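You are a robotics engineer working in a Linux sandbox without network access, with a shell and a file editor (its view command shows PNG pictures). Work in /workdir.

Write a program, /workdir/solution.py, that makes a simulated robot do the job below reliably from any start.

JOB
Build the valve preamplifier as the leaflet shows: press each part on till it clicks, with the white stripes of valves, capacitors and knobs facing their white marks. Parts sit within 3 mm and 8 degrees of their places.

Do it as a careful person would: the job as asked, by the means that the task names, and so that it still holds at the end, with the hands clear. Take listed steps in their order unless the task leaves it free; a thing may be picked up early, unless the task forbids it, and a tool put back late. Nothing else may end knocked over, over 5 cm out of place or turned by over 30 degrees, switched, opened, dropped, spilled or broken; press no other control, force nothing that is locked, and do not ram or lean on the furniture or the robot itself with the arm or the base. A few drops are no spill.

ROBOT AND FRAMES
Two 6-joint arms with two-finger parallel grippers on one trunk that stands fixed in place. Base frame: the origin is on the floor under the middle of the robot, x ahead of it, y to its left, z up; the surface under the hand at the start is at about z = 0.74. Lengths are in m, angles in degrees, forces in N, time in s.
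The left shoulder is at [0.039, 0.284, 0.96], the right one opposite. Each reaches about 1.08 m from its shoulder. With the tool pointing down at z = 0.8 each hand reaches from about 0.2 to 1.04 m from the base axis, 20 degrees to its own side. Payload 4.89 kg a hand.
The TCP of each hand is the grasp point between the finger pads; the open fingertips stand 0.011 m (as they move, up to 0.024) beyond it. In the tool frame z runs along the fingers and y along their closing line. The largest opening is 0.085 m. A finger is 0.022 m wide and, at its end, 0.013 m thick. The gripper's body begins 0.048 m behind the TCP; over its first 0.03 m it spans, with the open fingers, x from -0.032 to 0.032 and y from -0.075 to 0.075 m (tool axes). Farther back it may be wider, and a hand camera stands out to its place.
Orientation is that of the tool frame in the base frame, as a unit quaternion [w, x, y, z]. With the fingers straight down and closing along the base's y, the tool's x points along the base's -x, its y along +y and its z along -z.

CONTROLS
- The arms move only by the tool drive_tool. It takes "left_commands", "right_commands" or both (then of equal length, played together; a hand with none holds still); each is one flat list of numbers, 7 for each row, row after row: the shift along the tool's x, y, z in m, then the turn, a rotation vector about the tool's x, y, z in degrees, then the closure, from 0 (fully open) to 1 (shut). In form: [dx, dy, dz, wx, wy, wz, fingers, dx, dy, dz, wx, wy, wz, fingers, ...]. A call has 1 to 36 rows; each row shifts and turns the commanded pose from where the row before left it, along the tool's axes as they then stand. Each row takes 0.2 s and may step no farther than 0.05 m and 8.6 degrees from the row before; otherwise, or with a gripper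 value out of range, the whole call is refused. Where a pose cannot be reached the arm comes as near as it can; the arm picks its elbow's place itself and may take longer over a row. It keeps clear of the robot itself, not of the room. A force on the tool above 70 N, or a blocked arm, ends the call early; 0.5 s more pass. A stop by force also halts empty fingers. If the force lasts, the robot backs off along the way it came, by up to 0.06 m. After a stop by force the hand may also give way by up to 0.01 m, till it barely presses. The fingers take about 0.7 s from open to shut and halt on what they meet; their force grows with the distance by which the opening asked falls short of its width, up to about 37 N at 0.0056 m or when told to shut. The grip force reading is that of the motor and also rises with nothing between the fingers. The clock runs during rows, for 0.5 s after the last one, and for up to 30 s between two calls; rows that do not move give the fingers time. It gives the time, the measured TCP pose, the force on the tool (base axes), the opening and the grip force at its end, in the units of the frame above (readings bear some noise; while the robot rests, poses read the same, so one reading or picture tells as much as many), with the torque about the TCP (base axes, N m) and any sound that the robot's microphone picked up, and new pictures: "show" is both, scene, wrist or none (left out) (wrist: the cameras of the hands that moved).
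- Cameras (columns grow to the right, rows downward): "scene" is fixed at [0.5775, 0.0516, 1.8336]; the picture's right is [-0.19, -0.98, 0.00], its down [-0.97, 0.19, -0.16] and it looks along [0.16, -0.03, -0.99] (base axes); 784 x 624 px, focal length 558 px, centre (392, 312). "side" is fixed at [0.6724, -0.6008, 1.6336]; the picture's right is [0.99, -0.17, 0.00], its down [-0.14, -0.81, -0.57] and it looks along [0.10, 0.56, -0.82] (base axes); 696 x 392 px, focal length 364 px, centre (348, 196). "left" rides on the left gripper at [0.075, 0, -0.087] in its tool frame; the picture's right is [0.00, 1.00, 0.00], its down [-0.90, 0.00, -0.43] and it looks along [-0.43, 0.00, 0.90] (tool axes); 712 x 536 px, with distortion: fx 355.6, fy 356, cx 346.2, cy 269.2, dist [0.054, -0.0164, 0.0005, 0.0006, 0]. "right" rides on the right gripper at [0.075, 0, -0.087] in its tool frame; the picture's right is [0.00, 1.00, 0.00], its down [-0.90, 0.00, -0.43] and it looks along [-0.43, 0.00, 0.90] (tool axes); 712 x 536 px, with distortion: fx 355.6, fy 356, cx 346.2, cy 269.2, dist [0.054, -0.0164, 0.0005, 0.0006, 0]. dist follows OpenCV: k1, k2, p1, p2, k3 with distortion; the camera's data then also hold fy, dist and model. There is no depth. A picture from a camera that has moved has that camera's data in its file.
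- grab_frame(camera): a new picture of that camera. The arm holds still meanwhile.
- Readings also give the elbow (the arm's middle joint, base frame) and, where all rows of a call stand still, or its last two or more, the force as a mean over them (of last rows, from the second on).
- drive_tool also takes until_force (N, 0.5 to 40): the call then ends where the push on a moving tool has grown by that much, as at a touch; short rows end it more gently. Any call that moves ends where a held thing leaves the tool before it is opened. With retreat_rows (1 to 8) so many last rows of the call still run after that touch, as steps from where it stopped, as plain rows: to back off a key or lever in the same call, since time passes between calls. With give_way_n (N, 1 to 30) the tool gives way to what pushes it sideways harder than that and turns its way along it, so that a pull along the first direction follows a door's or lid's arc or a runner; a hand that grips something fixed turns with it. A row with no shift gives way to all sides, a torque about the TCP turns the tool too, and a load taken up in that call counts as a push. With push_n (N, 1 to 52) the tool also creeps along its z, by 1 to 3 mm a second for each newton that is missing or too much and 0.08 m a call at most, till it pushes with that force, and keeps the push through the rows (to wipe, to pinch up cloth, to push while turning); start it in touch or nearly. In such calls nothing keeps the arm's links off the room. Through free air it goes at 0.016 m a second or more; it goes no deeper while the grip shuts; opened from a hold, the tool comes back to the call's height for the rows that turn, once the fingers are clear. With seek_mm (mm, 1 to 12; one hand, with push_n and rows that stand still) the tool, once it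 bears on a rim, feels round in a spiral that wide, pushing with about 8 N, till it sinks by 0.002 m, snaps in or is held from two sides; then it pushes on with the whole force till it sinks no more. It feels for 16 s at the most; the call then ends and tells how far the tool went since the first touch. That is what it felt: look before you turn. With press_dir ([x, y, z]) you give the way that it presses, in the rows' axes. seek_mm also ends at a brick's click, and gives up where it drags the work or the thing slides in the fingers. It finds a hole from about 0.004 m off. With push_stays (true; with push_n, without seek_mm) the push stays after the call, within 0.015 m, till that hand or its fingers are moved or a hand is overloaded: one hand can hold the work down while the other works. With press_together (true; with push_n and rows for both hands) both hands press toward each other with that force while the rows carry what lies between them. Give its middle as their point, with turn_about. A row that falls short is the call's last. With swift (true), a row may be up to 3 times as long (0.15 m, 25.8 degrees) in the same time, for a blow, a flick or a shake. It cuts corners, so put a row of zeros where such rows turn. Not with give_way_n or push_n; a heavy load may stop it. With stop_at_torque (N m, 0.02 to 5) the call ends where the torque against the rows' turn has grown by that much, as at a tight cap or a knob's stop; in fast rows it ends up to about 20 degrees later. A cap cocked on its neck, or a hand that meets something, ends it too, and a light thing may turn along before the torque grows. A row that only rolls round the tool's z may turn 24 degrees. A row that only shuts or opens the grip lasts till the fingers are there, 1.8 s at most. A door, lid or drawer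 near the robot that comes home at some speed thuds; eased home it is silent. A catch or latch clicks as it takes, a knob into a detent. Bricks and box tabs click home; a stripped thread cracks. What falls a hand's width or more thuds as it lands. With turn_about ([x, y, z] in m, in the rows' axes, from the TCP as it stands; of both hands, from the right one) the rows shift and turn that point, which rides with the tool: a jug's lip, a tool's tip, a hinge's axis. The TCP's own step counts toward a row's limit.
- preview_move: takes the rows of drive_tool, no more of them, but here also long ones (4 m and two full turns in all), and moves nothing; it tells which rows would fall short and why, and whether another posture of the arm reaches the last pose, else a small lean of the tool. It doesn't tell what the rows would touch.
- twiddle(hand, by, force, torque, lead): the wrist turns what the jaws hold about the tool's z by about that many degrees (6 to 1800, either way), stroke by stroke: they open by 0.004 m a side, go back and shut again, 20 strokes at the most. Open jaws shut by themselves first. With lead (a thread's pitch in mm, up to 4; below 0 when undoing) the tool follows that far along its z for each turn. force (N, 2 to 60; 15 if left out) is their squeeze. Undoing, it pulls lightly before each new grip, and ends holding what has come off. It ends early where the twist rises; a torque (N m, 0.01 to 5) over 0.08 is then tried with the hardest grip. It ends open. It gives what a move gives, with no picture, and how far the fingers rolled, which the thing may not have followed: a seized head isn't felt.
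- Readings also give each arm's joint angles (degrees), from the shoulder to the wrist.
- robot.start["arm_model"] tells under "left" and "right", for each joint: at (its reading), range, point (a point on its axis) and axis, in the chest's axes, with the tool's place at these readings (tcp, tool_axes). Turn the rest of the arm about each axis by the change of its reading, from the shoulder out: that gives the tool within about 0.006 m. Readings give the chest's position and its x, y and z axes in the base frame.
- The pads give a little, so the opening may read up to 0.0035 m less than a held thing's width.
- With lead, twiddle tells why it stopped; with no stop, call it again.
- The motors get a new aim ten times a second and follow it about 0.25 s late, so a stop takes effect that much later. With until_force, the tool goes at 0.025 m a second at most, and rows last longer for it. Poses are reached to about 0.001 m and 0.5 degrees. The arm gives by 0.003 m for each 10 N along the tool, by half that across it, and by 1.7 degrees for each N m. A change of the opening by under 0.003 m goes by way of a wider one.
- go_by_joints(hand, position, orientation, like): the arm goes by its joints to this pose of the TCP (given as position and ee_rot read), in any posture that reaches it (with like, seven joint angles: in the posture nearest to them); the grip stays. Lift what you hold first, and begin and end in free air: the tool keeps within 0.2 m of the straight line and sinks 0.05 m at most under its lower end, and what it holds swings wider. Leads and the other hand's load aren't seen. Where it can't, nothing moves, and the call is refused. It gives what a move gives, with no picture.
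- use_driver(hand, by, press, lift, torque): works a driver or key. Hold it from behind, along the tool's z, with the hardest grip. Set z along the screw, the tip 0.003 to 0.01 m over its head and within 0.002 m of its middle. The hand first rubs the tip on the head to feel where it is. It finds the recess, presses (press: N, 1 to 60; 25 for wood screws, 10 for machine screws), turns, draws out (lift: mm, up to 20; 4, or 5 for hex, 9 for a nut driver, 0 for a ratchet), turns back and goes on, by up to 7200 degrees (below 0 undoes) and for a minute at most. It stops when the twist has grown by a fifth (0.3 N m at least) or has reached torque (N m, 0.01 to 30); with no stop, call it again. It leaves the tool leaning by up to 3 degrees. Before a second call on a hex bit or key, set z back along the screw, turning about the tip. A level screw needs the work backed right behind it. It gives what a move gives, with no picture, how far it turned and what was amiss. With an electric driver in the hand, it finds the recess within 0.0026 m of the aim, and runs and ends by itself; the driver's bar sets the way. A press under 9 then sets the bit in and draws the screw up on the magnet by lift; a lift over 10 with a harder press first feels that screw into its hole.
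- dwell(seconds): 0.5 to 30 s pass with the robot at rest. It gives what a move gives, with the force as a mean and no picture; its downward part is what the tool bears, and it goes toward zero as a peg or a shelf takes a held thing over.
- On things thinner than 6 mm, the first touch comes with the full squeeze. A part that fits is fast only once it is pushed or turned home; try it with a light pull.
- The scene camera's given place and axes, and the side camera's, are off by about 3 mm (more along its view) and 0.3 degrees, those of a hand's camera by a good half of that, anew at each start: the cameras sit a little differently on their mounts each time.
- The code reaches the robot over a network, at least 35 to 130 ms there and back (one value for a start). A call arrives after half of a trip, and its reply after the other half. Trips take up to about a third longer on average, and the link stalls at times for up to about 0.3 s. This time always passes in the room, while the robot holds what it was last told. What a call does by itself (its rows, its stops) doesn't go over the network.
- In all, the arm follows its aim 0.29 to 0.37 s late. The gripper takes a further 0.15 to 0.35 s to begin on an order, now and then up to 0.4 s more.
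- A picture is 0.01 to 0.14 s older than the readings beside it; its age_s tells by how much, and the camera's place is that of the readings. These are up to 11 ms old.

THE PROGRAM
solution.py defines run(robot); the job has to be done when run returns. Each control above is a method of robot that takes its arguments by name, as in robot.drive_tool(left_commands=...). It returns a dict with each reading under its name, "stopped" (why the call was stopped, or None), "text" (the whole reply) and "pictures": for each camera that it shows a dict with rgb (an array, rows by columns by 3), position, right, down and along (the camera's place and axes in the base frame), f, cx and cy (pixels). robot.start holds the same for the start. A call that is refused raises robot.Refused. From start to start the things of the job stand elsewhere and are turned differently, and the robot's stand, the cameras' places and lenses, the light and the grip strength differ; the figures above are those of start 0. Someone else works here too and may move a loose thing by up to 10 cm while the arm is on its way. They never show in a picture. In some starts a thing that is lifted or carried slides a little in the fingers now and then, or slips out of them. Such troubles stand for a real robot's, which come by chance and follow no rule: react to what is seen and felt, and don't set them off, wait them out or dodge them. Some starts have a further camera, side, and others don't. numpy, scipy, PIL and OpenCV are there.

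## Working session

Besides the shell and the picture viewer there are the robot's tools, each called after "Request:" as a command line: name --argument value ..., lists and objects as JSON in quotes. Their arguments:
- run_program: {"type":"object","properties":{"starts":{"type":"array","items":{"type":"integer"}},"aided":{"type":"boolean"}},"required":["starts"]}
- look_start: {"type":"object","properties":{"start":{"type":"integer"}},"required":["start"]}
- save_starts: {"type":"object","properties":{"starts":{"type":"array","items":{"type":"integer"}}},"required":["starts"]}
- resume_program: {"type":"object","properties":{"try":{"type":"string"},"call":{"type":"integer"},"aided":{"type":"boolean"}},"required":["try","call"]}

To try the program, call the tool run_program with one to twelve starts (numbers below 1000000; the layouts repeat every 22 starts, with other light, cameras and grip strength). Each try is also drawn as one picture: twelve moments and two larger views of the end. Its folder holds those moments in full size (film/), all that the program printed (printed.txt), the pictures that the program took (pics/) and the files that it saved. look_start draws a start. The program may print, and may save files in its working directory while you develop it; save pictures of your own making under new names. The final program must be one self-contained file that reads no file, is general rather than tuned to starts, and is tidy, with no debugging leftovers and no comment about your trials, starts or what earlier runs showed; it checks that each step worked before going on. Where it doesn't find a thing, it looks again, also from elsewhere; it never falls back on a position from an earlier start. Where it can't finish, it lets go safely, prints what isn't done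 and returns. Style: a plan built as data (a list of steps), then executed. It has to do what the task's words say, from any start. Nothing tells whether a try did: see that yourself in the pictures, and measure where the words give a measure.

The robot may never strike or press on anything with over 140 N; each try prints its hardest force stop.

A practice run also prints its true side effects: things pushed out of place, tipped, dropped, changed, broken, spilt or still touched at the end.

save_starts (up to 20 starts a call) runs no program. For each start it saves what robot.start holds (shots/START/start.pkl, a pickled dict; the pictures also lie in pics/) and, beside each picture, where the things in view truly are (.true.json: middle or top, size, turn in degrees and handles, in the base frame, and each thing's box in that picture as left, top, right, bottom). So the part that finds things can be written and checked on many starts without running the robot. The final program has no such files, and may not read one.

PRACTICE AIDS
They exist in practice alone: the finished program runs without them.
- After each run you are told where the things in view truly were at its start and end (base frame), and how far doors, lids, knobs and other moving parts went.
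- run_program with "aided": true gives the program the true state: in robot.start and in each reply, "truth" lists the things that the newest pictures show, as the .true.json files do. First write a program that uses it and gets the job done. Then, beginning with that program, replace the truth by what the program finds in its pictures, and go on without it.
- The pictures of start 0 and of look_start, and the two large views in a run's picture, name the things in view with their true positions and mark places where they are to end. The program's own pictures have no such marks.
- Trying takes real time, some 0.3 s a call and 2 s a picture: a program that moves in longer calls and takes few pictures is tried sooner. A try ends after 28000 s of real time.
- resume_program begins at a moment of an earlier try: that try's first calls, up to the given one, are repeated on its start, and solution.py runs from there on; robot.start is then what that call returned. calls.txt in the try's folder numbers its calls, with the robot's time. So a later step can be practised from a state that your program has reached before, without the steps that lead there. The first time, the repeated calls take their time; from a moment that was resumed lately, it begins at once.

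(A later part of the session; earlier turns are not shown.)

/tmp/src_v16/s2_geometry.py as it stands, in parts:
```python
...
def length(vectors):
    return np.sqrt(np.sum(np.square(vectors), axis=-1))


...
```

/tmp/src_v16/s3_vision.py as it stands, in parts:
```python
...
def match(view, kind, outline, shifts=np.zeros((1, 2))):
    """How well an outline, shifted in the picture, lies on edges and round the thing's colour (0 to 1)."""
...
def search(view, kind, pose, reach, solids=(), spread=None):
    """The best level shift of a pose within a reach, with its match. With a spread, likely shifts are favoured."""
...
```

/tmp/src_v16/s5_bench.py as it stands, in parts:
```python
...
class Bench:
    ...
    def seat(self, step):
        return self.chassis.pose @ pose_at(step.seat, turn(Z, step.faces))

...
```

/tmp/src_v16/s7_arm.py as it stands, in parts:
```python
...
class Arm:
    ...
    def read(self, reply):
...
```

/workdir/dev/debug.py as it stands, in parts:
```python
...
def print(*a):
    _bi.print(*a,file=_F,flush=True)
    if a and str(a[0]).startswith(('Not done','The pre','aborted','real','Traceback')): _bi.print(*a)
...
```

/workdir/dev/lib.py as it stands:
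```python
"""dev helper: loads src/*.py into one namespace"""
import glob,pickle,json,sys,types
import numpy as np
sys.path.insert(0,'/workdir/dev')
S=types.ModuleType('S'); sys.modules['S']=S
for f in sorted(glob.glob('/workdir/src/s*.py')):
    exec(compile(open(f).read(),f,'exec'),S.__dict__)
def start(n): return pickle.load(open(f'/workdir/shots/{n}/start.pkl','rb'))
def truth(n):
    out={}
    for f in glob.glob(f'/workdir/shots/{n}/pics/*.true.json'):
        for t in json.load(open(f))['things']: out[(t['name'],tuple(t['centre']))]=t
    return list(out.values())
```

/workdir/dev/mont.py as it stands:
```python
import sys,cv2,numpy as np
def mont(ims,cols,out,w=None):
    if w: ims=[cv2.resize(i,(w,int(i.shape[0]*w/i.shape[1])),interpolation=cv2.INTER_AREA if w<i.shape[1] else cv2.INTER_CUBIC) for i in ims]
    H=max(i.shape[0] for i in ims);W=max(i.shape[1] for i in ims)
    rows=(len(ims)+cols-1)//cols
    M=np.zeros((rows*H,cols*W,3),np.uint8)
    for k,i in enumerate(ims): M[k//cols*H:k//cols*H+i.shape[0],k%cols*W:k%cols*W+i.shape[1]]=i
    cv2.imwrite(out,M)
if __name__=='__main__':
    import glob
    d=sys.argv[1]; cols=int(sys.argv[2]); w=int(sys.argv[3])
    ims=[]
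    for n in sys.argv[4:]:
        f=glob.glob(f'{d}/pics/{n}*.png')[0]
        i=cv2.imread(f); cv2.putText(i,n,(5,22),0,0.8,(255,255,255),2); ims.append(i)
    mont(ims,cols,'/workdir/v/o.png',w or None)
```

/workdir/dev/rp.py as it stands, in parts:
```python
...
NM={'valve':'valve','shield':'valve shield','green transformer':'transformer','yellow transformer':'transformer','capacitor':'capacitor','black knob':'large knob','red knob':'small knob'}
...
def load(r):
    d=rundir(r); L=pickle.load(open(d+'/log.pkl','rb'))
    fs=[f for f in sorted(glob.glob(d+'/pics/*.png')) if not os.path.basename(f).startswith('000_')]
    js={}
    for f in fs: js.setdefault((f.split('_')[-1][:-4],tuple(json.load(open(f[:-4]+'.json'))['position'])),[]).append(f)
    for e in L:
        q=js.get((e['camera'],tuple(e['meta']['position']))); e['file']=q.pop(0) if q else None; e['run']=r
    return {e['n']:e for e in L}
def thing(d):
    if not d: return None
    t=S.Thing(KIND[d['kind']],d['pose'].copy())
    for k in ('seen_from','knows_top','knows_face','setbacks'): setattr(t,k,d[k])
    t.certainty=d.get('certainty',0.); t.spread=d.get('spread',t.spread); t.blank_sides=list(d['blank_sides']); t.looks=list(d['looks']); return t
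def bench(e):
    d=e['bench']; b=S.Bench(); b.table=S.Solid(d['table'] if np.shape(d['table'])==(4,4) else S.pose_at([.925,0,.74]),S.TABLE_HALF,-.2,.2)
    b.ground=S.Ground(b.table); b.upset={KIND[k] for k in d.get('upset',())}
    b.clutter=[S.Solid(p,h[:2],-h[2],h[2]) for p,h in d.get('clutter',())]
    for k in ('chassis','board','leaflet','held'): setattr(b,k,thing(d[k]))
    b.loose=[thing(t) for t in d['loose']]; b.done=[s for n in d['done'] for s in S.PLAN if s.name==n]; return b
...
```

```bash
cd /workdir; cat src/s6_planner.py
```

```text
# ------------------------------------------------------------------ choosing grips and routes

HOVER = 0.10          # the hand comes down on a place from this high, and leaves it so
SLACK = 0.009         # the fingers open by this much more than a part is wide
REGRIP = 3.0          # the cost of setting a part down on the way
NUDGE = 3.0           # the cost of pushing it along the table
AWKWARD = 5.0         # the least cost of a grip that only serves to lay a part down elsewhere


@dataclass(frozen=True)
class Grip:
    tool: np.ndarray       # the tool's pose in the part's frame
    width: float           # between the pads when they hold the part
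    opening: float         # between the pads as they come and go
    is_awkward: bool = False


@dataclass(frozen=True)
class Leg:
    """One carry: from where a part is to its seat, or to a resting place on the way there."""
    part: Thing
    hand: str
    grip: Grip
    goal: np.ndarray
    is_last: bool
    cost: float


@dataclass(frozen=True)
class Nudge:
    """A push with the shut fingers, which slides or rolls a part to where it can be gripped."""
    part: Thing
    hand: str
    tool: np.ndarray       # where the hand comes down
    way: np.ndarray        # by how much the part is to move


def side_grips(kind):
    """Grips across a part, with the pads flat on its sides, and their costs. Those from below mirror those from above."""
    azimuths = range(0, 360, 15 if kind.is_round else 90)
    for (height, depth, cost), azimuth, tilt in itertools.product(kind.grips, azimuths, range(-165, 181, 15)):
        width, rotation = 2 * kind.half[azimuth % 180 == 0], turn(Z, azimuth) @ DOWNWARD @ turn(Y, tilt)
        height = kind.height - height if abs(tilt) > 90 else height
        tool = pose_at(height * Z + (depth - fingertip(width)) * rotation[:, 2], rotation)
        yield Grip(tool, width, width + SLACK), cost + 0.5 * (min(abs(tilt), 180 - abs(tilt)) / 45.0) ** 2


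def skewed_grips(kind, half):
    """Shallow grips across a part that lies with its x down: near an end, or askew, so that it turns as the fingers close."""
    heights, width = (0.005, kind.height / 2, kind.height - 0.005), 2 * half[1]
    depths = (0.006, 0.002) if kind.is_round else (0.016 - half[0], 0.010 - half[0])
    for height, depth, lean, flip, skew in itertools.product(
            heights, depths, np.arange(-50.0, 51.0, 10.0), (1, -1), np.arange(-36.0, 37.0, 12.0)):
        along = turn(Y, lean) @ X
        rotation = turn(X, skew) @ np.stack([cross(flip * Y, along), flip * Y, along], axis=1)
        span = width / np.cos(np.radians(skew)) + 0.022 * abs(np.tan(np.radians(skew)))
        middle = height * Z + min(depth, 0.0) * X
        tool = pose_at(middle + (max(depth, 0.0) - fingertip(width)) * rotation[:, 2], rotation)
        if height == heights[1] or not skew:
            yield Grip(tool, width, span + SLACK), (depth == depths[1]) + 0.5 * (height != heights[1]) + (skew / 24.0) ** 2


def end_grips(kind, half):
    """Grips on both ends of a part that lies with its x down, above its pins or on their tips."""
    rim = 0.0063 if kind is CAPACITOR else half[0] - 0.010
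    holds = [(kind.height, -rim, aside, 6.0 + 100.0 * abs(aside)) for aside in (-0.009, 0.0, 0.009)]
    holds += [(kind.height + kind.pins, depth, aside, cost + 200.0 * abs(aside)) for depth, cost in ((0.008, 1.0), (0.004, 2.0))
              for aside in (-0.003, 0.0, 0.003) if kind is CAPACITOR]
    for (span, depth, aside, cost), lean, flip, skew in itertools.product(
            holds, np.arange(-55.0, 56.0, 5.0), (1, -1), np.arange(-24.0, 25.0, 8.0)):
        rotation = turn(X, skew) @ np.stack([cross(flip * Z, radial(lean)), flip * Z, radial(lean)], axis=1)
        tool = pose_at((kind.height - span / 2) * Z + rotation @ [aside, 0.0, depth - fingertip(span)], rotation)
        yield Grip(tool, span, span + SLACK + 0.00025 * abs(skew)), cost + (skew / 16.0) ** 2


def awkward_grips(kind):
    """The grips that only serve to move a lying part, for each side on which it may lie."""
    for spin, half in ((0.0, kind.half), (90.0, kind.half[::-1]))[:1 if kind.is_round else 2]:
        for grip, cost in itertools.chain(skewed_grips(kind, half), () if kind is VALVE else end_grips(kind, half)):
            if grip.opening < FULL_OPENING:
                yield replace(grip, tool=spun(np.eye(4), spin) @ grip.tool), AWKWARD + cost


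@lru_cache(maxsize=None)
def grips_of(kind):
    """All grips that leave the part clear of the gripper's links, as arrays: tool poses, widths and openings, costs."""
    body, grips = Solid(np.eye(4), kind.half, 0.0, kind.height, kind.is_round), []
    for grip, cost in itertools.chain(side_grips(kind), awkward_grips(kind)):
        centres, radii = hand_balls(round(grip.width, 3), round(fingertip(grip.width), 4))
        behind = centres[:, 2] < fingertip(grip.width) - 0.040
        if np.min(body.distance(apply(grip.tool, centres[behind])) - radii[behind]) > 0.0005:
            grips.append((grip.tool, (grip.width, grip.opening), cost))
    return tuple(np.array(column) for column in zip(*grips))


def access_costs(hand, tools, width, opening, solids, own):
    """What it costs to come down to each tool pose with open fingers; infinite where the hand cannot."""
    costs = np.full(len(tools), np.inf)
    lifts = np.array([0.0, HOVER, 0.02, 0.05])
    alive = np.nonzero(tools[:, 2, 2] < -0.15)[0]
    for lift in lifts[:2]:
        alive = alive[within_limits(inverse_kinematics(hand, shifted(tools[alive], lift * Z)))]
    costs[alive] = 0.0
    for lift in lifts:
        if not len(alive):
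            break
        poses = shifted(tools[alive], lift * Z)
        joints = inverse_kinematics(hand, poses)
        centres, radii = robot_balls(hand, poses, joints, opening, fingertip(width))
        is_pad = radii == 0.0
        gaps = np.minimum(clearance(centres[:, is_pad], radii[is_pad], solids, 0.008),
                          clearance(centres[:, ~is_pad], radii[~is_pad], solids + own_body(hand), 0.011) - 0.003)
        cost = 3.0 * (1.0 - gaps / 0.008) ** 2 + 0.04 * np.maximum(30.0 - joints[:, 2], 0.0) + 0.002 * np.abs(joints[:, 5])
        cost[(gaps < 0.0015) | (clearance(centres, radii, own, 0.001) < 0.001)] = np.inf
        costs[alive] = np.maximum(costs[alive], cost)
        alive = alive[np.isfinite(cost)]
    return costs


def is_accessible(hand, tool, grip, solids):
    return np.isfinite(access_costs(hand, tool[None], grip.width, grip.opening, solids, [])[0])


def grip_costs(kind, poses, solids, wanted):
    """The cost of each wanted grip, with each hand, on a part at each of these poses, which differ only in yaw."""
    grips, gaps, _ = grips_of(kind)
    costs = np.full((len(poses), len(SIDES), len(grips)), np.inf)
    own = Thing(kind, poses[0]).solids() if len(poses) == 1 or (kind.is_round and abs(poses[0][2, 2]) > 0.98) else ()
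    for gap in np.unique(gaps[wanted], axis=0):
        chosen = wanted & np.all(gaps == gap, axis=1)
        tools = (np.array(poses)[:, None] @ grips[chosen]).reshape(-1, 4, 4)
        keys = np.round(tools[:, :3].reshape(-1, 12), 4) @ np.sqrt(np.arange(2.0, 14.0)) ** np.pi
        _, firsts, copies = np.unique(keys, return_index=True, return_inverse=True)
        for index, hand in enumerate(SIDES):
            costs[:, index, chosen] = access_costs(hand, tools[firsts], *gap, solids, own)[copies].reshape(len(poses), -1)
    return costs.reshape(len(poses), -1)


def level_spin(part):
    """The spin that suits the way in which grips are laid out: a lying part's x (or a box's y) down, an upturned one's x ahead."""
    if abs(part.pose[2, 2]) > 0.98:
        return bearing(part.pose[0, :3]) if part.kind.is_round and not part.is_upright else 0.0
    return bearing(-part.pose[2, :3]) if part.kind.is_round else 180.0 * (part.pose[2, :2].sum() > 0.0)


def pick_costs(part, solids):
    """The cost of each grip, with each hand, on a part where it is. Awkward grips count only if no other is cheap."""
    (grips, _, own_costs), pose = grips_of(part.kind), spun(part.pose, level_spin(part))
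    tools, tip = (pose @ grips)[:, :3], [0.0, 0.0, 0.02, 1.0]
    doubts = 4.0 * sum((length((tools - snag[:3]) @ tip) < 0.006) * (np.abs(tools[:, :, 1] @ snag[:3, 1]) > 0.94)
                       for snag in part.snags) ** 2
    for limit in (AWKWARD, np.inf):
        costs = grip_costs(part.kind, [pose], solids, own_costs < limit)[0] + np.tile(own_costs + doubts, len(SIDES))
        if costs.min() < AWKWARD or not part.is_lying:
            break
    return costs


def free_spots(bench, solids, count=8):
    """Roomy places on the bare table, well apart and away from its edge."""
    is_bare = cv2.erode(bench.ground.is_bare.astype(np.uint8), np.ones((7, 7))) > 0
    grid = bench.ground.cells[is_bare][::2]
    grid = grid[(grid[:, 0] < 0.95) & (np.abs(grid[:, 1]) < 0.57)]
    room = np.min([solid.distance(grid + 0.01 * Z) for solid in solids], axis=0)
    inset = -bench.table.distance(grid)
    merit = np.minimum(room, 0.085) + 0.7 * np.minimum(inset, 0.14) - 0.25 * grid[:, 0] - 0.04 * np.abs(grid[:, 1])
    merit[(inset < 0.07) | (room < 0.045)] = -np.inf
    spots = []
    while len(spots) < count and np.isfinite(merit.max()):
        spots.append(grid[merit.argmax()])
        merit[length(grid - spots[-1]) < 0.11] = -np.inf
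    return spots


def resting_places(bench, part, solids):
    """Groups of poses in which a part can be set down; those of a group differ only in yaw."""
    kind, yaws = part.kind, turn(Z, np.arange(0.0, 360.0, 15.0))
    spots = free_spots(bench, solids)
    if kind is CAPACITOR:
        feet = [hole for hole, (_, _, radius) in zip(holes_of(bench.board), BOARD_HOLES)
                if radius < kind.half[0] - 0.001 and all(solid.distance(hole + 0.026 * Z) > 0.02 for solid in solids)]
    else:
        feet = [spot + kind.pins * Z for spot in spots]
    groups = [pose_at(foot, yaws) for foot in feet]
    if not part.is_upright:
        side = int(not kind.is_round and abs(part.pose[2, 1]) > 0.7)
        lying = yaws @ turn(Y, 90.0) @ turn(Z, -90.0 * side)
        groups += [pose_at(spot + kind.half[side] * Z - lying[:, :, 2] * kind.height / 2, lying) for spot in spots]
    if part.pose[2, 2] < -0.98:
        groups += [pose_at(spot + kind.height * Z, yaws @ DOWNWARD) for spot in spots[:4]]
    return groups


def plan_leg(bench, part, step, bound=np.inf, is_early=False):
    """The first carry of the cheapest route to the step's seat; None if there is none under the bound.

    A part that is moved early only goes to a place where the finished build would leave it in reach.
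    """
    kind, spin, solids = part.kind, level_spin(part), bench.solids(part)
    grips, gaps, own_costs = grips_of(kind)
    start = pick_costs(part, solids)
    if start.min() >= bound:
        return None
    is_exact = own_costs < AWKWARD
    is_wanted = is_exact | np.isin(np.arange(len(grips)), np.argsort(start)[:4] % len(grips))
    own_costs = np.tile(own_costs, len(SIDES))
    seats = spun(bench.seat(step), [spin] if kind.is_marked else np.arange(0.0, 360.0, 15.0 if kind.is_round else 180.0))
    seat_costs = grip_costs(kind, seats, solids, is_exact)
    finish = seat_costs.min(axis=0)
    direct = finish if (part.knows_face or not kind.is_marked) and not is_early else np.full(len(start), np.inf)
    via, places, rests = np.full(len(start), np.inf), np.zeros((0, 4, 4)), np.zeros((0, len(start)))
    ideal = start.min() + REGRIP + np.min(own_costs + finish)
    if is_early:
        solids = solids + part.solids() + solids_of(Thing(later.kind, bench.seat(later)) for later in PLAN)
    for group in resting_places(bench, part, solids) if ideal < min(bound, np.min(start + direct)) else ():
        places = np.concatenate([places, group])
        rests = np.vstack([rests, grip_costs(kind, group, solids, is_exact if group[0, 2, 2] > 0.9 else is_wanted)])
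        extra = REGRIP + 2.0 * (places[:, 2, 2] < 0.9)
        if kind.is_marked and not part.knows_face:
            # The unseen side is turned toward the robot, and in any case away from where it is.
            extra = extra + 0.7 * (1.0 + places[:, 0, 0]) + 3.0 * (places[:, :3, 0] @ spun(part.pose, spin)[:3, 0] > 0.55)
        for _ in range(4):
            totals = rests + (extra + np.min(rests + own_costs + np.minimum(finish, via), axis=1))[:, None]
            via = totals.min(axis=0)
        if np.min(start + via) < ideal + 1.5 + 0.01 * len(places):
            break
    costs = start + np.minimum(direct, via)
    best = np.argmin(costs)
    if costs[best] >= bound:
        return None
    hand, index = divmod(best, len(grips))
    is_last = direct[best] <= via[best]
    goal = seats[seat_costs[:, best].argmin()] if is_last else places[totals[:, best].argmin()]
    grip = Grip(spun(np.eye(4), spin) @ grips[index], *gaps[index], not is_exact[index])
    return Leg(part, list(SIDES)[hand], grip, spun(goal, -spin), is_last, costs[best])


def best_leg(bench, parts, step):
    best = None
    for part in sorted(parts, key=lambda part: (not part.is_upright, part.setbacks)):
        leg = plan_leg(bench, part, step, best.cost + 2.0 * (best.part.setbacks - part.setbacks) if best else np.inf)
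        best = leg or best
    return best


def early_leg(bench, part):
    return plan_leg(bench, part, bench.open_steps(part.kind)[0], is_early=True)


PUSH_TURNS = np.array([turn(Z, yaw) @ turn(Y, tilt) @ turn(Z, roll) @ DOWNWARD for yaw in range(0, 360, 15)
                       for tilt in (8, 18, 28, 38, 50) for roll in range(0, 360, 30)])
RUN_UP = 0.005        # the gap between the fingers and a part before they push it
MOST_NUDGES = 4


def push_starts(part, skin, heading, height):
    """Poses of the shut hand just behind a part, with its tip so high, in which the fingers do not overhang the part."""
    turns = PUSH_TURNS[PUSH_TURNS[:, :, 2] @ heading > -0.25]
    centres, radii = hand_balls(0.0, round(fingertip(0.0), 4))
    points, along = centres[radii == 0.0] @ np.swapaxes(turns, 1, 2), turns[:, :, 2]
    rises = height - points[..., 2].min(axis=1)
    places = part.centre + along * ((rises - height - 0.007) / along[:, 2])[:, None]
    places[:, 2] = skin[:, 2].min() + rises
    points = points + places[:, None]
    lead = np.where(points[..., 2] < skin[:, 2].max() + 0.003, points @ heading, -np.inf).max(axis=1)
    return pose_at(places + ((skin @ heading).min() - RUN_UP - lead)[:, None] * heading, turns)


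def plan_nudge(bench, part):
    """The push after which a part is cheapest to grip; None if none is worth its cost."""
    solids, skin = bench.solids(part), part.skin()
    bound = pick_costs(part, solids).min() - NUDGE
    if bound < AWKWARD or part.nudges >= MOST_NUDGES:
        return None
    lengthwise = part.pose[:3, 2] if part.is_lying else part.pose[:3, 0]
    headings = radial(bearing(lengthwise) + np.arange(0.0, 360.0, 30.0 if part.kind.is_round and not part.is_lying else 90.0))
    least_gap, best = min(min(solid.distance(skin).min() for solid in solids) - 0.001, 0.002), None
    for heading in headings:
        tools = np.concatenate([push_starts(part, skin, heading, height) for height in (0.007, 0.012, 0.016)])
        costs = np.array([access_costs(hand, tools, 0.0, 0.0, solids, part.solids()) for hand in SIDES])
        costs += 40.0 * (tools[:, 2, 3] + fingertip(0.0) * tools[:, 2, 2] - skin[:, 2].min())
        for distance in np.arange(0.015, 0.125, 0.015):
            moved = Thing(part.kind, shifted(part.pose, distance * heading))
            if (min(solid.distance(skin + distance * heading).min() for solid in solids) < least_gap
                    or bench.table.distance(moved.centre) > max(bench.table.distance(part.centre), -0.06)
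                    or any(slab.is_under(part.centre) != slab.is_under(moved.centre) for slab in bench.slabs())):
                break
            for row, hand in zip(costs, SIDES):
                alive = np.isfinite(row)
                ends = shifted(tools[alive], (distance + RUN_UP) * heading)
                row[alive] += 0.2 * access_costs(hand, ends, 0.0, 0.0, solids, [])
            if not np.isfinite(costs.min()):
                break
            cost = costs.min() + pick_costs(moved, solids).min() + 15.0 * distance
            if cost < bound:
                hand, index = np.unravel_index(costs.argmin(), costs.shape)
                bound, best = cost, Nudge(part, list(SIDES)[hand], tools[index], distance * heading)
    return best


def soon_shut_in(bench):
    """The loose parts near the chassis that are awkward to grip, or will be much harder to grip when their turn comes."""
    solids = bench.solids(*bench.loose)
    for part in bench.loose:
        if bench.chassis.solids()[0].distance(part.centre) < 0.16:
            last = max(index for index, step in enumerate(PLAN) if step.kind is part.kind)
            built = solids_of(Thing(step.kind, bench.seat(step)) for step in PLAN[:last] if step not in bench.done)
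            near_misses = [twisted(part.pose, np.array([ahead, 0.0, 0.0, 0.0, 0.0, yaw]), part.centre)
                           for ahead, yaw in itertools.product((-0.002, 0.002), (-0.06, 0.06))]
            later = max(pick_costs(replace(part, pose=pose), solids + built).min() for pose in near_misses)
            if later > 3.5 and later > min(pick_costs(part, solids).min() + 1.5, AWKWARD):
                yield part


def in_the_way_of(bench, part):
    """The loose parts round one that cannot be gripped because of them, the most hindering first."""
    others = [other for other in bench.loose if other is not part and length(other.centre - part.centre) < 0.28]
    if not np.isfinite(pick_costs(part, bench.solids(part, *others)).min()):
        return []
    return sorted(others, key=lambda other: (pick_costs(part, bench.solids(part, other)).min(),
                                             length(other.centre - part.centre)))


def on_the_seat(bench, step):
    """The loose parts that take up some of the room that a step's part needs."""
    skin = Thing(step.kind, bench.seat(step)).skin()
    return [part for part in bench.loose if part.solids()[0].distance(skin).min() < 0.002]


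def worthwhile_moves(bench, parts, step):
    """The moves that would further a step, the most urgent first; None stands for one that cannot be made."""
    intruders = on_the_seat(bench, step)
    yield from (early_leg(bench, other) for other in intruders if other not in parts)
    parts = [part for part in parts if part in intruders] or parts
    leg = best_leg(bench, parts, step)
    if leg is None:
        yield from (early_leg(bench, other) for part in parts for other in in_the_way_of(bench, part))
        yield from (plan_nudge(bench, part) for part in parts)
    elif leg.is_last:
        for other in soon_shut_in(bench):
            if other is not leg.part:
                yield plan_nudge(bench, other) or early_leg(bench, other)
    elif leg.grip.is_awkward:
        yield plan_nudge(bench, leg.part)
    yield leg


def choose_move(bench, parts, step):
    """The next carry or nudge for a step: of one of these parts, or first of one that is in the way or would be shut in."""
    move = next(filter(None, worthwhile_moves(bench, parts, step)), None)
    if move is None:
        for part in parts:
            part.forget()
        raise Setback(f'no grip brings a {step.kind.name} to its seat')
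    return move


# ------------------------------------------------------------------ choosing where to look from

LOOK_TURNS = np.array([turn(Z, yaw) @ DOWNWARD @ turn(Y, tilt) @ turn(X, lean) for yaw in range(0, 360, 20)
                       for tilt in range(-75, 31, 15) for lean in (-25, 0, 25)])
LOW_AIR = Solid(pose_at([1.0, 0.0, TABLE]), (0.45, 1.0), 0.0, 0.07)      # where an unknown thing might stand


def look_poses(hand, target, distances, solids):
    """Tool poses from which the hand's camera looks at a point: poses, joint angles and the camera's places."""
    tools = np.concatenate([pose_at(target - LOOK_TURNS @ (CAMERA_SEAT + distance * CAMERA_AXIS), LOOK_TURNS)
                            for distance in distances])
    joints = inverse_kinematics(hand, tools)
    usable = within_limits(joints) & (joints[:, 2] > 20.0) & (tools[:, 2, :3] @ CAMERA_AXIS < -0.45)
    if usable.any():
        balls = robot_balls(hand, tools[usable], joints[usable], FULL_OPENING)
        usable[usable] = clearance(*balls, [*solids, *own_body(hand), LOW_AIR]) > 0.02
    tools = tools[usable]
    return tools, joints[usable], tools[:, :3, 3] + tools[:, :3, :3] @ CAMERA_SEAT


def open_questions(part):
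    """Points of a part, with their normals, whose sight would tell what is still unknown about it."""
    kind, points, normals = part.kind, [], []
    if not part.knows_top and kind not in (VALVE, SHIELD):
        points += [kind.height * Z, 0.0 * Z] * 6
        normals += [Z, -Z] * 6
    if not part.knows_face and kind.is_marked:
        if kind in KNOBS or (kind is CAPACITOR and part.is_upright):
            sides, height = [Z], kind.height
        else:
            sides, height = unseen_sides(part), 0.011 if kind is VALVE else 0.03
        points += [height * Z + side * [*kind.half, 0.0] for side in sides]
        normals += list(sides)
    points, normals = np.reshape(points, (-1, 3)), np.reshape(normals, (-1, 3))
    return apply(part.pose, points + 0.001 * normals), normals @ part.pose[:3, :3].T


def unseen_sides(part):
    """Directions round a part, in its frame, from which it has not yet been searched for its stripe."""
    sides = RING[::2]
    if not part.blank_sides:
        return sides
    return sides[(sides @ part.pose[:3, :3].T @ np.transpose(part.blank_sides)).max(axis=1) < np.cos(np.radians(4.0))]


def plan_look(bench, part, postures):
    """The hand and tool pose that best show a part and what is unknown about it; None if none would help."""
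    solids = bench.solids(part)
    near = [solid for solid in solids if solid.distance(part.centre) < 0.12]
    points, normals = open_questions(part)
    skin = part.solids()[0].skin(0.03)
    best = None
    for hand, (posture, is_active) in postures.items():
        tools, joints, eyes = look_poses(hand, part.centre, (0.17, 0.21, 0.25), solids + part.solids())
        ways = unit(eyes[:, None] - points)
        telling = ramp(np.sum(ways * normals, axis=-1), 0.3, 0.6)
        effort = (np.abs(joints - posture).max(axis=1) / 150.0 + 0.6 * (not is_active)
                  + 10.0 * length(eyes - part.centre) + 1.5 * (1.0 - unit(eyes - part.centre)[:, 2]))
        for eye in part.looks:
            effort += 5.0 * ramp(-angle_between(eyes - part.centre, eye - part.centre), -35.0, -10.0)
        gains = 10.0 * telling.sum(axis=1) / max(telling.shape[1], 1)
        for index in np.argsort(effort - gains)[:120]:
            if best and gains[index] - effort[index] < best[0]:
                break
            hidden = np.zeros(len(points) + len(skin), bool)
            for solid in near:
                hidden |= solid.hides(eyes[index], np.vstack([points, skin + 0.002 * Z]))
            gain = 10.0 * (telling[index] @ ~hidden[:len(points)]) / max(len(points), 1)
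            merit = gain - effort[index] - 6.0 * hidden[len(points):].mean()
            if (gain > 0.5 or part.seen_from > CLOSE or not part.knows_stance) and (best is None or merit > best[0]):
                best = merit, hand, tools[index], eyes[index]
    return best and best[1:]


# ------------------------------------------------------------------ paths through free air

def smoothstep(value):
    value = np.clip(value, 0.0, 1.0)
    return value * value * (3.0 - 2.0 * value)


def plan_path(hand, start, goal, width, solids, load=None):
    """Tool poses from one pose to another, by the joints, raised or drawn in where things are in the way."""
    first, last = inverse_kinematics(hand, start), inverse_kinematics(hand, goal)
    share, best, solids = np.linspace(0.0, 1.0, 61)[:, None], None, solids + own_body(hand)
    for rise, draw in ((0, 0), (3, 0), (6, 0), (10, 0), (5, 15), (15, 0), (10, 30), (20, 20)):
        delay = 0.12 if rise else 0.0
        detour = np.array([0.0, -rise - 0.55 * draw, draw, -rise + 0.45 * draw, 0.0, 0.0])
        joints = (first + (last - first) * smoothstep((share - delay) / (1.0 - 2.0 * delay))
                  + detour * smoothstep(np.minimum(share, 1.0 - share) / 0.3))
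        tools = forward_kinematics(hand, joints)[0]
        centres, radii = robot_balls(hand, tools, joints, width)
        if load is not None:
            centres = np.concatenate([centres, load @ np.swapaxes(tools[:, :3, :3], 1, 2) + tools[:, None, :3, 3]], axis=1)
            radii = np.concatenate([radii, np.zeros(len(load))])
        gaps = clearance(centres, radii, [*solids, LOW_AIR])
        shortfall = min(0.02, gaps[0] - 0.002, gaps[-1] - 0.002) - gaps.min()
        if best is None or shortfall < best[0]:
            best = shortfall, joints, clearance(centres, radii, solids)[1:].min() - min(gaps[0], 0.002)
        if shortfall <= 0.0:
            break
    if best[2] < 0.0:
        raise Setback('there is no free way for the arm')
    return best[1]
```

```bash
cd /workdir; python3 - <<'E'
import cv2, numpy as np, json
d='runs/023_start182/pics/'
names=['233_right','241_scene','243_right','245_right','247_right','255_scene']
ims=[]
for n in names:
    im=cv2.imread(d+n+'.png'); im=cv2.resize(im,(520,392)); cv2.putText(im,n,(5,20),0,.7,(0,255,255),2); ims.append(im)
    j=json.load(open(d+n+'.json')) if __import__('os').path.exists(d+n+'.json') else {}
    print(n,j.get('position'),j.get('along'))
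cv2.imwrite('v/o.png',np.vstack([np.hstack(ims[:3]),np.hstack(ims[3:])]))
E
grep -n "" runs/023_start182/calls.txt | sed -n 186,220p | cut -d: -f2 | tr '\n' ';'
```

```text
233_right [0.7065, -0.4762, 0.9594] [0.637, -0.1272, -0.7603]
241_scene [0.5835, -0.1112, 1.8322] [0.1845, 0.109, -0.9768]
243_right [0.6859, -0.4865, 0.9449] [0.0291, 0.1825, -0.9828]
245_right [0.7644, -0.6345, 0.9285] [-0.266, 0.6857, -0.6775]
247_right [0.6651, -0.4067, 0.9727] [0.272, -0.4929, -0.8264]
255_scene [0.5835, -0.1112, 1.8322] [0.1845, 0.109, -0.9768]
186 528.1 s grab_frame;187 532.8 s drive_tool;188 533.8 s drive_tool;189 535.0 s drive_tool;190 539.9 s drive_tool;191 541.2 s drive_tool;192 543.0 s drive_tool;193 550.1 s drive_tool;194 553.4 s drive_tool;195 553.5 s grab_frame;196 555.3 s drive_tool;197 560.0 s drive_tool;198 560.9 s drive_tool;199 562.5 s drive_tool;200 564.2 s drive_tool;201 565.0 s drive_tool;202 568.3 s drive_tool;203 568.4 s grab_frame;204 575.9 s drive_tool;205 576.0 s grab_frame;206 580.8 s drive_tool;207 580.9 s grab_frame;208 587.0 s drive_tool;209 587.1 s grab_frame;210 592.2 s drive_tool;211 593.1 s drive_tool;212 595.2 s drive_tool;213 597.6 s drive_tool;214 599.4 s drive_tool;215 604.1 s drive_tool;216 604.2 s grab_frame;217 607.2 s grab_frame;218 610.4 s grab_frame;219 616.1 s drive_tool;220 616.2 s grab_frame;
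```

View /workdir/v/o.png

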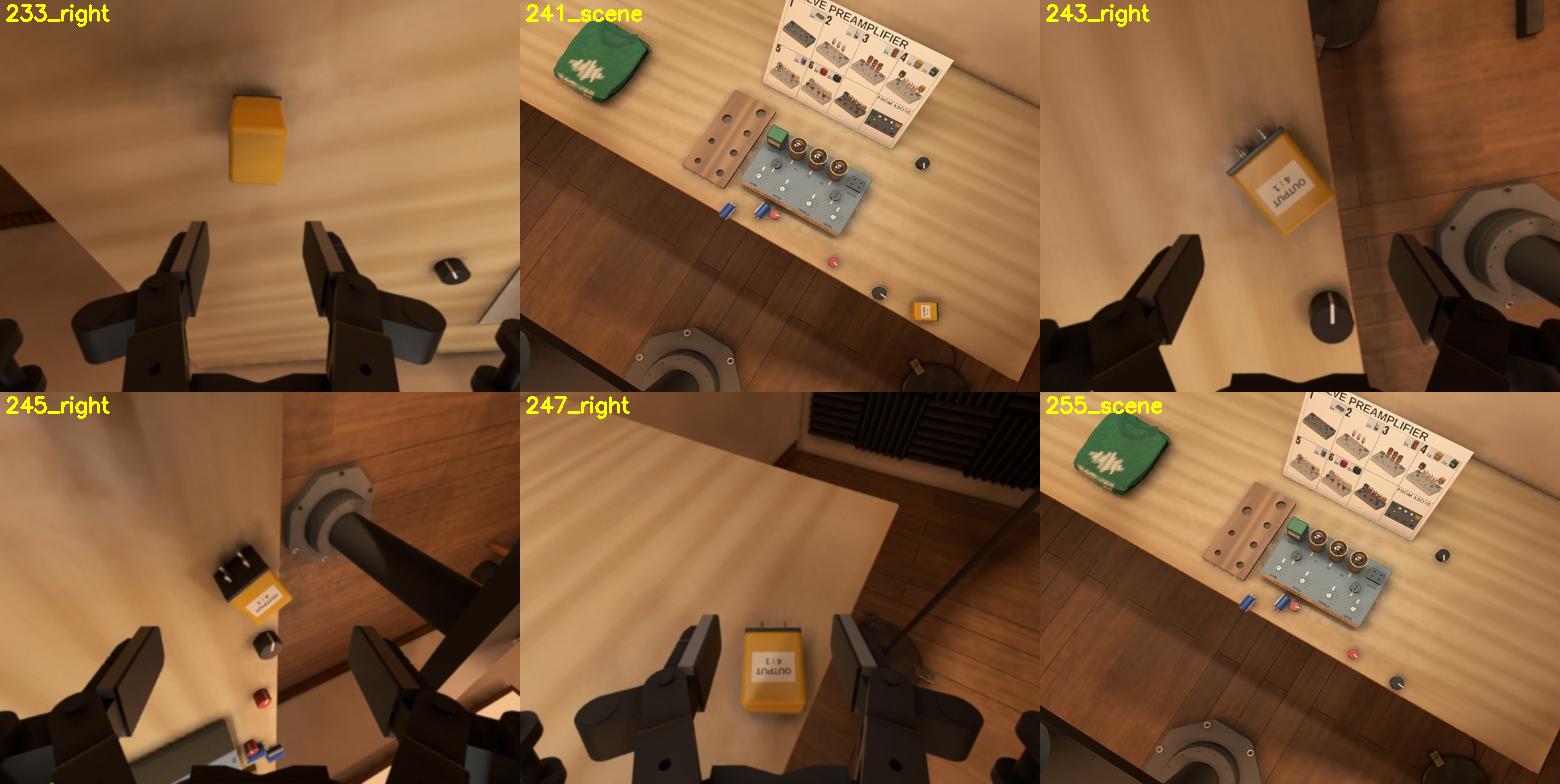

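```bash
cd /workdir; ls runs/*/log.txt | wc -l; grep -h "held\|left the\|lost" runs/01[5-9]*/log.txt runs/02*/log.txt | cut -c1-200 | head -50; sed -n 1,60p dev/rp.py
```

```text
98
Setback: the black knob has left the fingers
333   838     l   the held thing left the tool  F [0.4, -0.2, 0.4] w 0.0
277   736     l   the held thing left the tool  F [0.0, -0.1, -0.2] w 0.0
147   406     l   the held thing left the tool thud F [0.9, -0.5, -0.4] w 0.0001
Setback: the capacitor has left the fingers
272   702     r   the held thing left the tool  F [-0.3, -0.1, -2.2] w 0.0
196   501     l   the held thing left the tool thud F [0.2, 0.4, 0.4] w 0.0
223   580     l   the held thing left the tool  F [-0.4, -0.8, -0.4] w 0.0
Setback: the yellow transformer has left the fingers
332   854     r   the held thing left the tool  F [-0.1, -0.2, -0.1] w 0.0
Setback: the red knob has left the fingers
Setback: the green transformer has left the fingers
158   446     l   the held thing left the tool  F [0.2, -0.4, 0.5] w 0.0002
202   554     r   the held thing left the tool  F [-0.2, 0.2, 0.0] w 0.0
Setback: the yellow transformer has left the fingers
306   832     r   the held thing left the tool  F [0.0, -1.0, 0.2] w 0.0
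107   294     r   the held thing left the tool  F [-1.1, -1.2, 0.4] w 0.0001
Setback: the shield has left the fingers
156   422     l   the held thing left the tool  F [-0.3, 0.2, -0.3] w 0.0
Setback: the yellow transformer has left the fingers
 24    75    board lost
 22    65    board lost
152   394     r   the held thing left the tool thud F [-0.5, 0.1, 0.0] w 0.0
177   464     r   the held thing left the tool thud F [-0.7, -0.9, 0.1] w 0.0002
199   554     l   the held thing left the tool  F [0.4, 0.2, -0.7] w 0.0001
Setback: the capacitor has left the fingers
 30    85    board lost
193   560     r   the held thing left the tool  F [-0.8, -0.9, 0.1] w 0.0
206   593     r   the held thing left the tool  F [-0.2, -1.1, 0.2] w 0.0001
Setback: the yellow transformer has left the fingers
 22    66    board lost
121   320     r   the held thing left the tool  F [-0.3, 0.0, -0.4] w 0.0
Setback: the shield has left the fingers
172   454     r   the held thing left the tool  F [0.9, 0.3, -0.5] w 0.0
Setback: the shield has left the fingers
 22    65    board lost
 36   106    board lost
Setback: the yellow transformer has left the fingers
178   492     l   the held thing left the tool  F [0.3, -0.2, -0.6] w 0.0003
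267   707     r   the held thing left the tool thud F [0.1, 0.1, -0.6] w 0.0001
166   492     r   the held thing left the tool  F [0.2, -0.4, 0.0] w 0.0002
Setback: the shield has left the fingers
382  1028     l   the held thing left the tool thud F [0.3, 0.5, -0.3] w 0.0
"""replay helpers: entries of a run's log with their pictures"""
from lib import *
import cv2,time,os
from mont import mont
KIND={k.name:k for k in (*S.KINDS,S.CHASSIS,S.BOARD,S.LEAFLET)}
NM={'valve':'valve','shield':'valve shield','green transformer':'transformer','yellow transformer':'transformer','capacitor':'capacitor','black knob':'large knob','red knob':'small knob'}
def rundir(r): return glob.glob('/workdir/runs/%03d_start%d'%r if isinstance(r,tuple) else '/workdir/runs/%03d_*'%r)[0]
def load(r):
    d=rundir(r); L=pickle.load(open(d+'/log.pkl','rb'))
    fs=[f for f in sorted(glob.glob(d+'/pics/*.png')) if not os.path.basename(f).startswith('000_')]
    js={}
    for f in fs: js.setdefault((f.split('_')[-1][:-4],tuple(json.load(open(f[:-4]+'.json'))['position'])),[]).append(f)
    for e in L:
        q=js.get((e['camera'],tuple(e['meta']['position']))); e['file']=q.pop(0) if q else None; e['run']=r
    return {e['n']:e for e in L}
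def thing(d):
    if not d: return None
    t=S.Thing(KIND[d['kind']],d['pose'].copy())
    for k in ('seen_from','knows_top','knows_face','setbacks'): setattr(t,k,d[k])
    t.certainty=d.get('certainty',0.); t.spread=d.get('spread',t.spread); t.blank_sides=list(d['blank_sides']); t.looks=list(d['looks']); return t
def bench(e):
    d=e['bench']; b=S.Bench(); b.table=S.Solid(d['table'] if np.shape(d['table'])==(4,4) else S.pose_at([.925,0,.74]),S.TABLE_HALF,-.2,.2)
    b.ground=S.Ground(b.table); b.upset={KIND[k] for k in d.get('upset',())}
    b.clutter=[S.Solid(p,h[:2],-h[2],h[2]) for p,h in d.get('clutter',())]
    for k in ('chassis','board','leaflet','held'): setattr(b,k,thing(d[k]))
    b.loose=[thing(t) for t in d['loose']]; b.done=[s for n in d['done'] for s in S.PLAN if s.name==n]; return b
def view(e,L=None):
    p=dict(e['meta'],rgb=cv2.imread(e['file'])[...,::-1]); a=e['arm']
    if not a: return S.View(p,e['scene_mount'])
    m=a['mount']
    if m is None: m=next((x['arm']['mount'] for x in (L or {}).values() if x['camera']==e['camera'] and x['arm']['mount'] is not None),np.zeros(6))
    w,sh=S.wood_colour(p['rgb']); v=S.View(p,m,w if sh>.1 or a['wood'] is None else a['wood']); v.screens=S.gripper_solids(a['pose'],a['width']); return v
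def tthing(t,k):
    R=S.turn(S.Z,t['yaw']+(90 if 'knob' in k.name else -90))
    if t['tilt']>20: R=R@S.turn(S.Y,t['tilt'])@S.turn(S.Z,90)
    return S.Thing(k,S.pose_at(np.array(t['centre'])-R[:,2]*(k.height-k.pins)/2,R),.2,knows_top=True,knows_face=True)
def crop(v,c,half=.06,size=240,outlines=(),text=None):
    """enlarged crop round a world point, with outlines [(kind,pose,colour)]"""
    px=v.project(np.array(c)); h=half*v.scale(np.array(c)); k=size/(2*h)
    M=np.array([[k,0,size/2-k*px[0]],[0,k,size/2-k*px[1]]]); im=cv2.warpAffine(v.rgb[...,::-1].astype(np.uint8),M,(size,size),flags=cv2.INTER_CUBIC)
    for kind,pose,col in outlines:
        for p in S.Outline(v,kind,pose).pixels@M[:,:2].T+M[:,2]: cv2.circle(im,(int(round(p[0])),int(round(p[1]))),1 if size>300 else 0,col,-1)
    if text: cv2.putText(im,text,(3,13),0,.42,(0,0,0),3); cv2.putText(im,text,(3,13),0,.42,(255,255,255),1)
    return im
def sheet(ims,cols,out='/workdir/v/o.png'):
    ims=ims+[np.zeros_like(ims[0])]*(-len(ims)%cols); cv2.imwrite(out,np.vstack([np.hstack(ims[i:i+cols]) for i in range(0,len(ims),cols)]))

def nearest_truth(e,k,c,r=.04):
    ts=[t for t in e['truth'] if t['name']==NM[k.name] and S.length(np.array(t['centre'])-c)<r]
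    return min(ts,key=lambda t:S.length(np.array(t['centre'])-c)) if ts else None
def held_crop(e,L,size=300):
    k=KIND[e['bench']['held']['kind']]; P=e['arm']['pose']@e['arm']['load']
    return crop(view(e,L),S.apply(P,[0,0,k.height/2]),.04,size,[(k,P,(0,255,0))],str(e['n']))
def part_crops(L,ns,k,xy,size=250,half=.05):
    out=[]
    for n in ns:
        e=L[n]; b=bench(e); v=view(e,L); ps=[p for p in b.loose if p.kind is k and S.length(p.centre[:2]-xy)<.04]
        c=ps[0].centre if ps else np.array([*xy,.755])
        if not v.sees(c[None])[0] or S.length(c-v.eye)>.33: continue
        t=nearest_truth(e,k,c); ol=[]
```

```bash
cd /workdir; cat > dev/t_slip.py <<'E'
from rp import *
import re
rows=[]
for f in sorted(glob.glob('/workdir/runs/0*/log.txt')):
    d=os.path.dirname(f)
    if not os.path.exists(d+'/log.pkl'): continue
    try: L=pickle.load(open(d+'/log.pkl','rb'))
    except Exception as ex: continue
    lines=open(f).read().split('\n'); leg=None
    for i,l in enumerate(lines):
        if ' cost ' in l: leg=l
        if l.startswith('Setback') and ('has left' in l or ('stopped on its way' in l and 'held thing' in lines[i-1])):
            st=next((x for x in lines[i+1:i+4] if 'state' in x),'')
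            m=re.match(r'\s*(\d+)',st); 
            if not m or not leg: continue
            n=int(m.group(1))
            kn=next(k for k in sorted(NM,key=len,reverse=True) if ': '+k+'[' in leg)
            src=np.array(eval(re.search(r'\[[^\]]*\]',leg).group(0)))
            before=[e for e in L if e['n']<=n and e['camera']=='scene' and e['truth']]
            after=next((e for e in L if e['n']>n and e['camera']=='scene'),None)
            if not after or not after['truth']: continue
            b=after['bench']; known=[thing(t).centre for t in b['loose'] if t['kind']==kn or NM[t['kind']]==NM[kn]]
            T=[t for t in after['truth'] if t['name']==NM[kn] and not any(S.length(k-t['centre'])<.015 for k in known)]
            B=bench(after); seats=[B.seat(s)[:3,3] for s in B.done]
            T=[t for t in T if not any(S.length(s[:2]-np.array(t['centre'])[:2])<.006 and t['centre'][2]>.8 and t['tilt']<5 for s in seats)]
            hp=re.search(r"\('(.)', (\[[^\]]*\])",st); hp=np.array(eval(hp.group(2))) if hp else np.full(3,np.nan)
            print(os.path.basename(d),kn[:9].ljust(9),'L' if ']L' in leg.split(' tilt')[0] else 'U',re.search(r'tilt \d+',leg).group(0),'rise' if 'has left' in l else 'trav','src',src,'hand',hp,'->',[(t['centre'],t['tilt'],'d%.0f'%(1000*S.length(np.array(t['centre'])[:2]-hp[:2]))) for t in T])
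E
dev/dv dev/t_slip.py
```

```text
python3.13: can't open file '/workdir/dev/dev/t_slip.py': [Errno 2] No such file or directory
```

```bash
cd /workdir; cat dev/dv; dev/dv t_slip.py | cut -c1-220
```

```text
#!/bin/bash
cd /workdir/dev; PYTHONPATH=/workdir/dev:$PYTHONPATH exec python3 "${@:--}"
010_start49 green tra U tilt 0 rise src [0.879 0.308 0.78 ] hand [0.878 0.309 0.896] -> [([0.88, 0.309, 0.774], 0, 'd2')]
010_start49 green tra U tilt 30 trav src [0.7   0.339 0.78 ] hand [0.788 0.164 0.942] -> [([0.655, 0.254, 0.763], 90, 'd161')]
010_start55 shield    U tilt 15 rise src [ 0.973 -0.438  0.774] hand [ 0.969 -0.438  0.901] -> [([0.927, -0.39, 0.762], 90, 'd64')]
010_start55 shield    L tilt 30 trav src [ 0.68  -0.44   0.762] hand [ 0.784 -0.356  0.888] -> [([0.776, -0.412, 0.762], 90, 'd57')]
010_start63 shield    U tilt 0 rise src [ 0.729 -0.377  0.774] hand [ 0.728 -0.376  0.903] -> [([0.728, -0.376, 0.774], 0, 'd0')]
012_start75 shield    U tilt 0 trav src [ 0.748 -0.453  0.774] hand [ 0.746 -0.45   0.912] -> [([0.748, -0.452, 0.774], 0, 'd3')]
012_start75 shield    U tilt 15 rise src [ 0.967 -0.513  0.774] hand [ 0.965 -0.513  0.902] -> [([0.964, -0.542, 0.762], 90, 'd29')]
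012_start75 shield    L tilt 45 rise src [ 0.964 -0.542  0.762] hand [ 0.966 -0.507  0.872] -> [([0.955, -0.533, 0.762], 90, 'd28')]
012_start84 yellow tr U tilt 30 rise src [ 1.018 -0.157  0.78 ] hand [ 1.013 -0.158  0.895] -> [([1.004, -0.151, 0.759], 90, 'd11')]
012_start84 shield    U tilt 15 rise src [ 0.825 -0.433  0.774] hand [ 0.823 -0.435  0.903] -> [([0.767, -0.414, 0.762], 90, 'd60')]
013_start101 yellow tr U tilt 0 rise src [0.688 0.355 0.78 ] hand [0.687 0.356 0.895] -> [([0.269, 0.023, 0.023], 90, 'd534')]
013_start88 yellow tr U tilt 30 trav src [1.017 0.274 0.78 ] hand [0.678 0.378 0.893] -> [([0.716, 0.435, 0.763], 90, 'd69')]
014_start113 green tra U tilt 30 trav src [0.94 0.09 0.78] hand [ 0.938 -0.13   0.898] -> [([0.948, 0.052, 0.774], 0, 'd182')]
015_start134 black kno U tilt 0 rise src [ 0.758 -0.095  0.75 ] hand [ 0.757 -0.094  0.872] -> [([0.634, -0.073, 0.75], 0, 'd125')]
015_start138 green tra L tilt 90 trav src [1.    0.325 0.765] hand [0.871 0.366 0.884] -> [([0.925, 0.319, 0.774], 180, 'd72')]
015_start143 green tra U tilt 15 trav src [0.741 0.287 0.78 ] hand [0.839 0.142 0.929] -> [([0.674, 0.277, 0.763], 90, 'd213')]
016_start138 capacitor L tilt 60 rise src [ 0.804 -0.495  0.753] hand [ 0.818 -0.498  0.872] -> [([0.801, -0.451, 0.754], 90, 'd50')]
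016_start147 green tra U tilt 0 trav src [0.758 0.555 0.78 ] hand [0.794 0.493 0.908] -> [([0.765, 0.548, 0.774], 0, 'd62')]
016_start147 yellow tr U tilt 30 rise src [0.919 0.285 0.785] hand [0.919 0.288 0.899] -> [([0.918, 0.314, 0.779], 90, 'd26')]
016_start147 red knob  U tilt 0 rise src [ 0.835 -0.366  0.75 ] hand [ 0.835 -0.365  0.871] -> [([0.836, -0.36, 0.75], 0, 'd5')]
016_start148 green tra U tilt 30 rise src [0.822 0.338 0.78 ] hand [0.821 0.334 0.894] -> [([0.783, 0.284, 0.763], 90, 'd63')]
016_start148 yellow tr U tilt 45 rise src [0.763 0.325 0.78 ] hand [0.757 0.323 0.893] -> [([0.767, 0.326, 0.774], 0, 'd10')]
016_start151 black kno U tilt 0 trav src [ 0.811 -0.379  0.75 ] hand [ 0.809 -0.376  0.873] -> [([0.918, -0.473, 0.75], 180, 'd146')]
016_start153 shield    U tilt 0 rise src [ 0.721 -0.258  0.774] hand [ 0.72  -0.257  0.901] -> [([0.721, -0.256, 0.774], 0, 'd1')]
016_start153 yellow tr U tilt 15 rise src [0.917 0.183 0.785] hand [0.918 0.186 0.901] -> [([0.967, 0.157, 0.768], 90, 'd57')]
018_start157 shield    U tilt 30 trav src [ 1.039 -0.289  0.774] hand [ 0.905 -0.099  0.976] -> [([1.007, -0.231, 0.774], 0, 'd167')]
018_start157 green tra U tilt 45 trav src [ 0.747 -0.415  0.78 ] hand [ 0.801 -0.232  0.949] -> [([0.871, -0.435, 0.774], 180, 'd215')]
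018_start158 capacitor L tilt 75 rise src [0.837 0.325 0.753] hand [0.845 0.331 0.875] -> [([0.878, 0.316, 0.766], 180, 'd36')]
018_start160 yellow tr L tilt 60 rise src [ 0.824 -0.518  0.759] hand [ 0.837 -0.541  0.868] -> [([0.821, -0.513, 0.759], 90, 'd32')]
019_start175 shield    U tilt 0 rise src [ 0.72  -0.258  0.774] hand [ 0.72  -0.259  0.901] -> [([0.722, -0.258, 0.774], 0, 'd2')]
020_start155 shield    U tilt 15 rise src [ 0.922 -0.328  0.774] hand [ 0.92  -0.328  0.902] -> [([0.925, -0.267, 0.762], 90, 'd61')]
022_start170 yellow tr U tilt 30 rise src [0.996 0.161 0.78 ] hand [0.754 0.323 0.894] -> [([0.766, 0.319, 0.774], 0, 'd13')]
022_start170 red knob  U tilt 0 trav src [ 0.747 -0.564  0.75 ] hand [ 0.798 -0.383  0.9  ] -> [([0.671, -0.476, 0.753], 90, 'd157')]
022_start174 shield    U tilt 30 rise src [ 1.005 -0.28   0.774] hand [ 1.001 -0.28   0.898] -> [([0.929, -0.292, 0.762], 90, 'd73')]
022_start174 red knob  U tilt 0 trav src [0.673 0.047 0.75 ] hand [0.742 0.074 0.902] -> [([0.707, 0.03, 0.753], 87, 'd56')]
```

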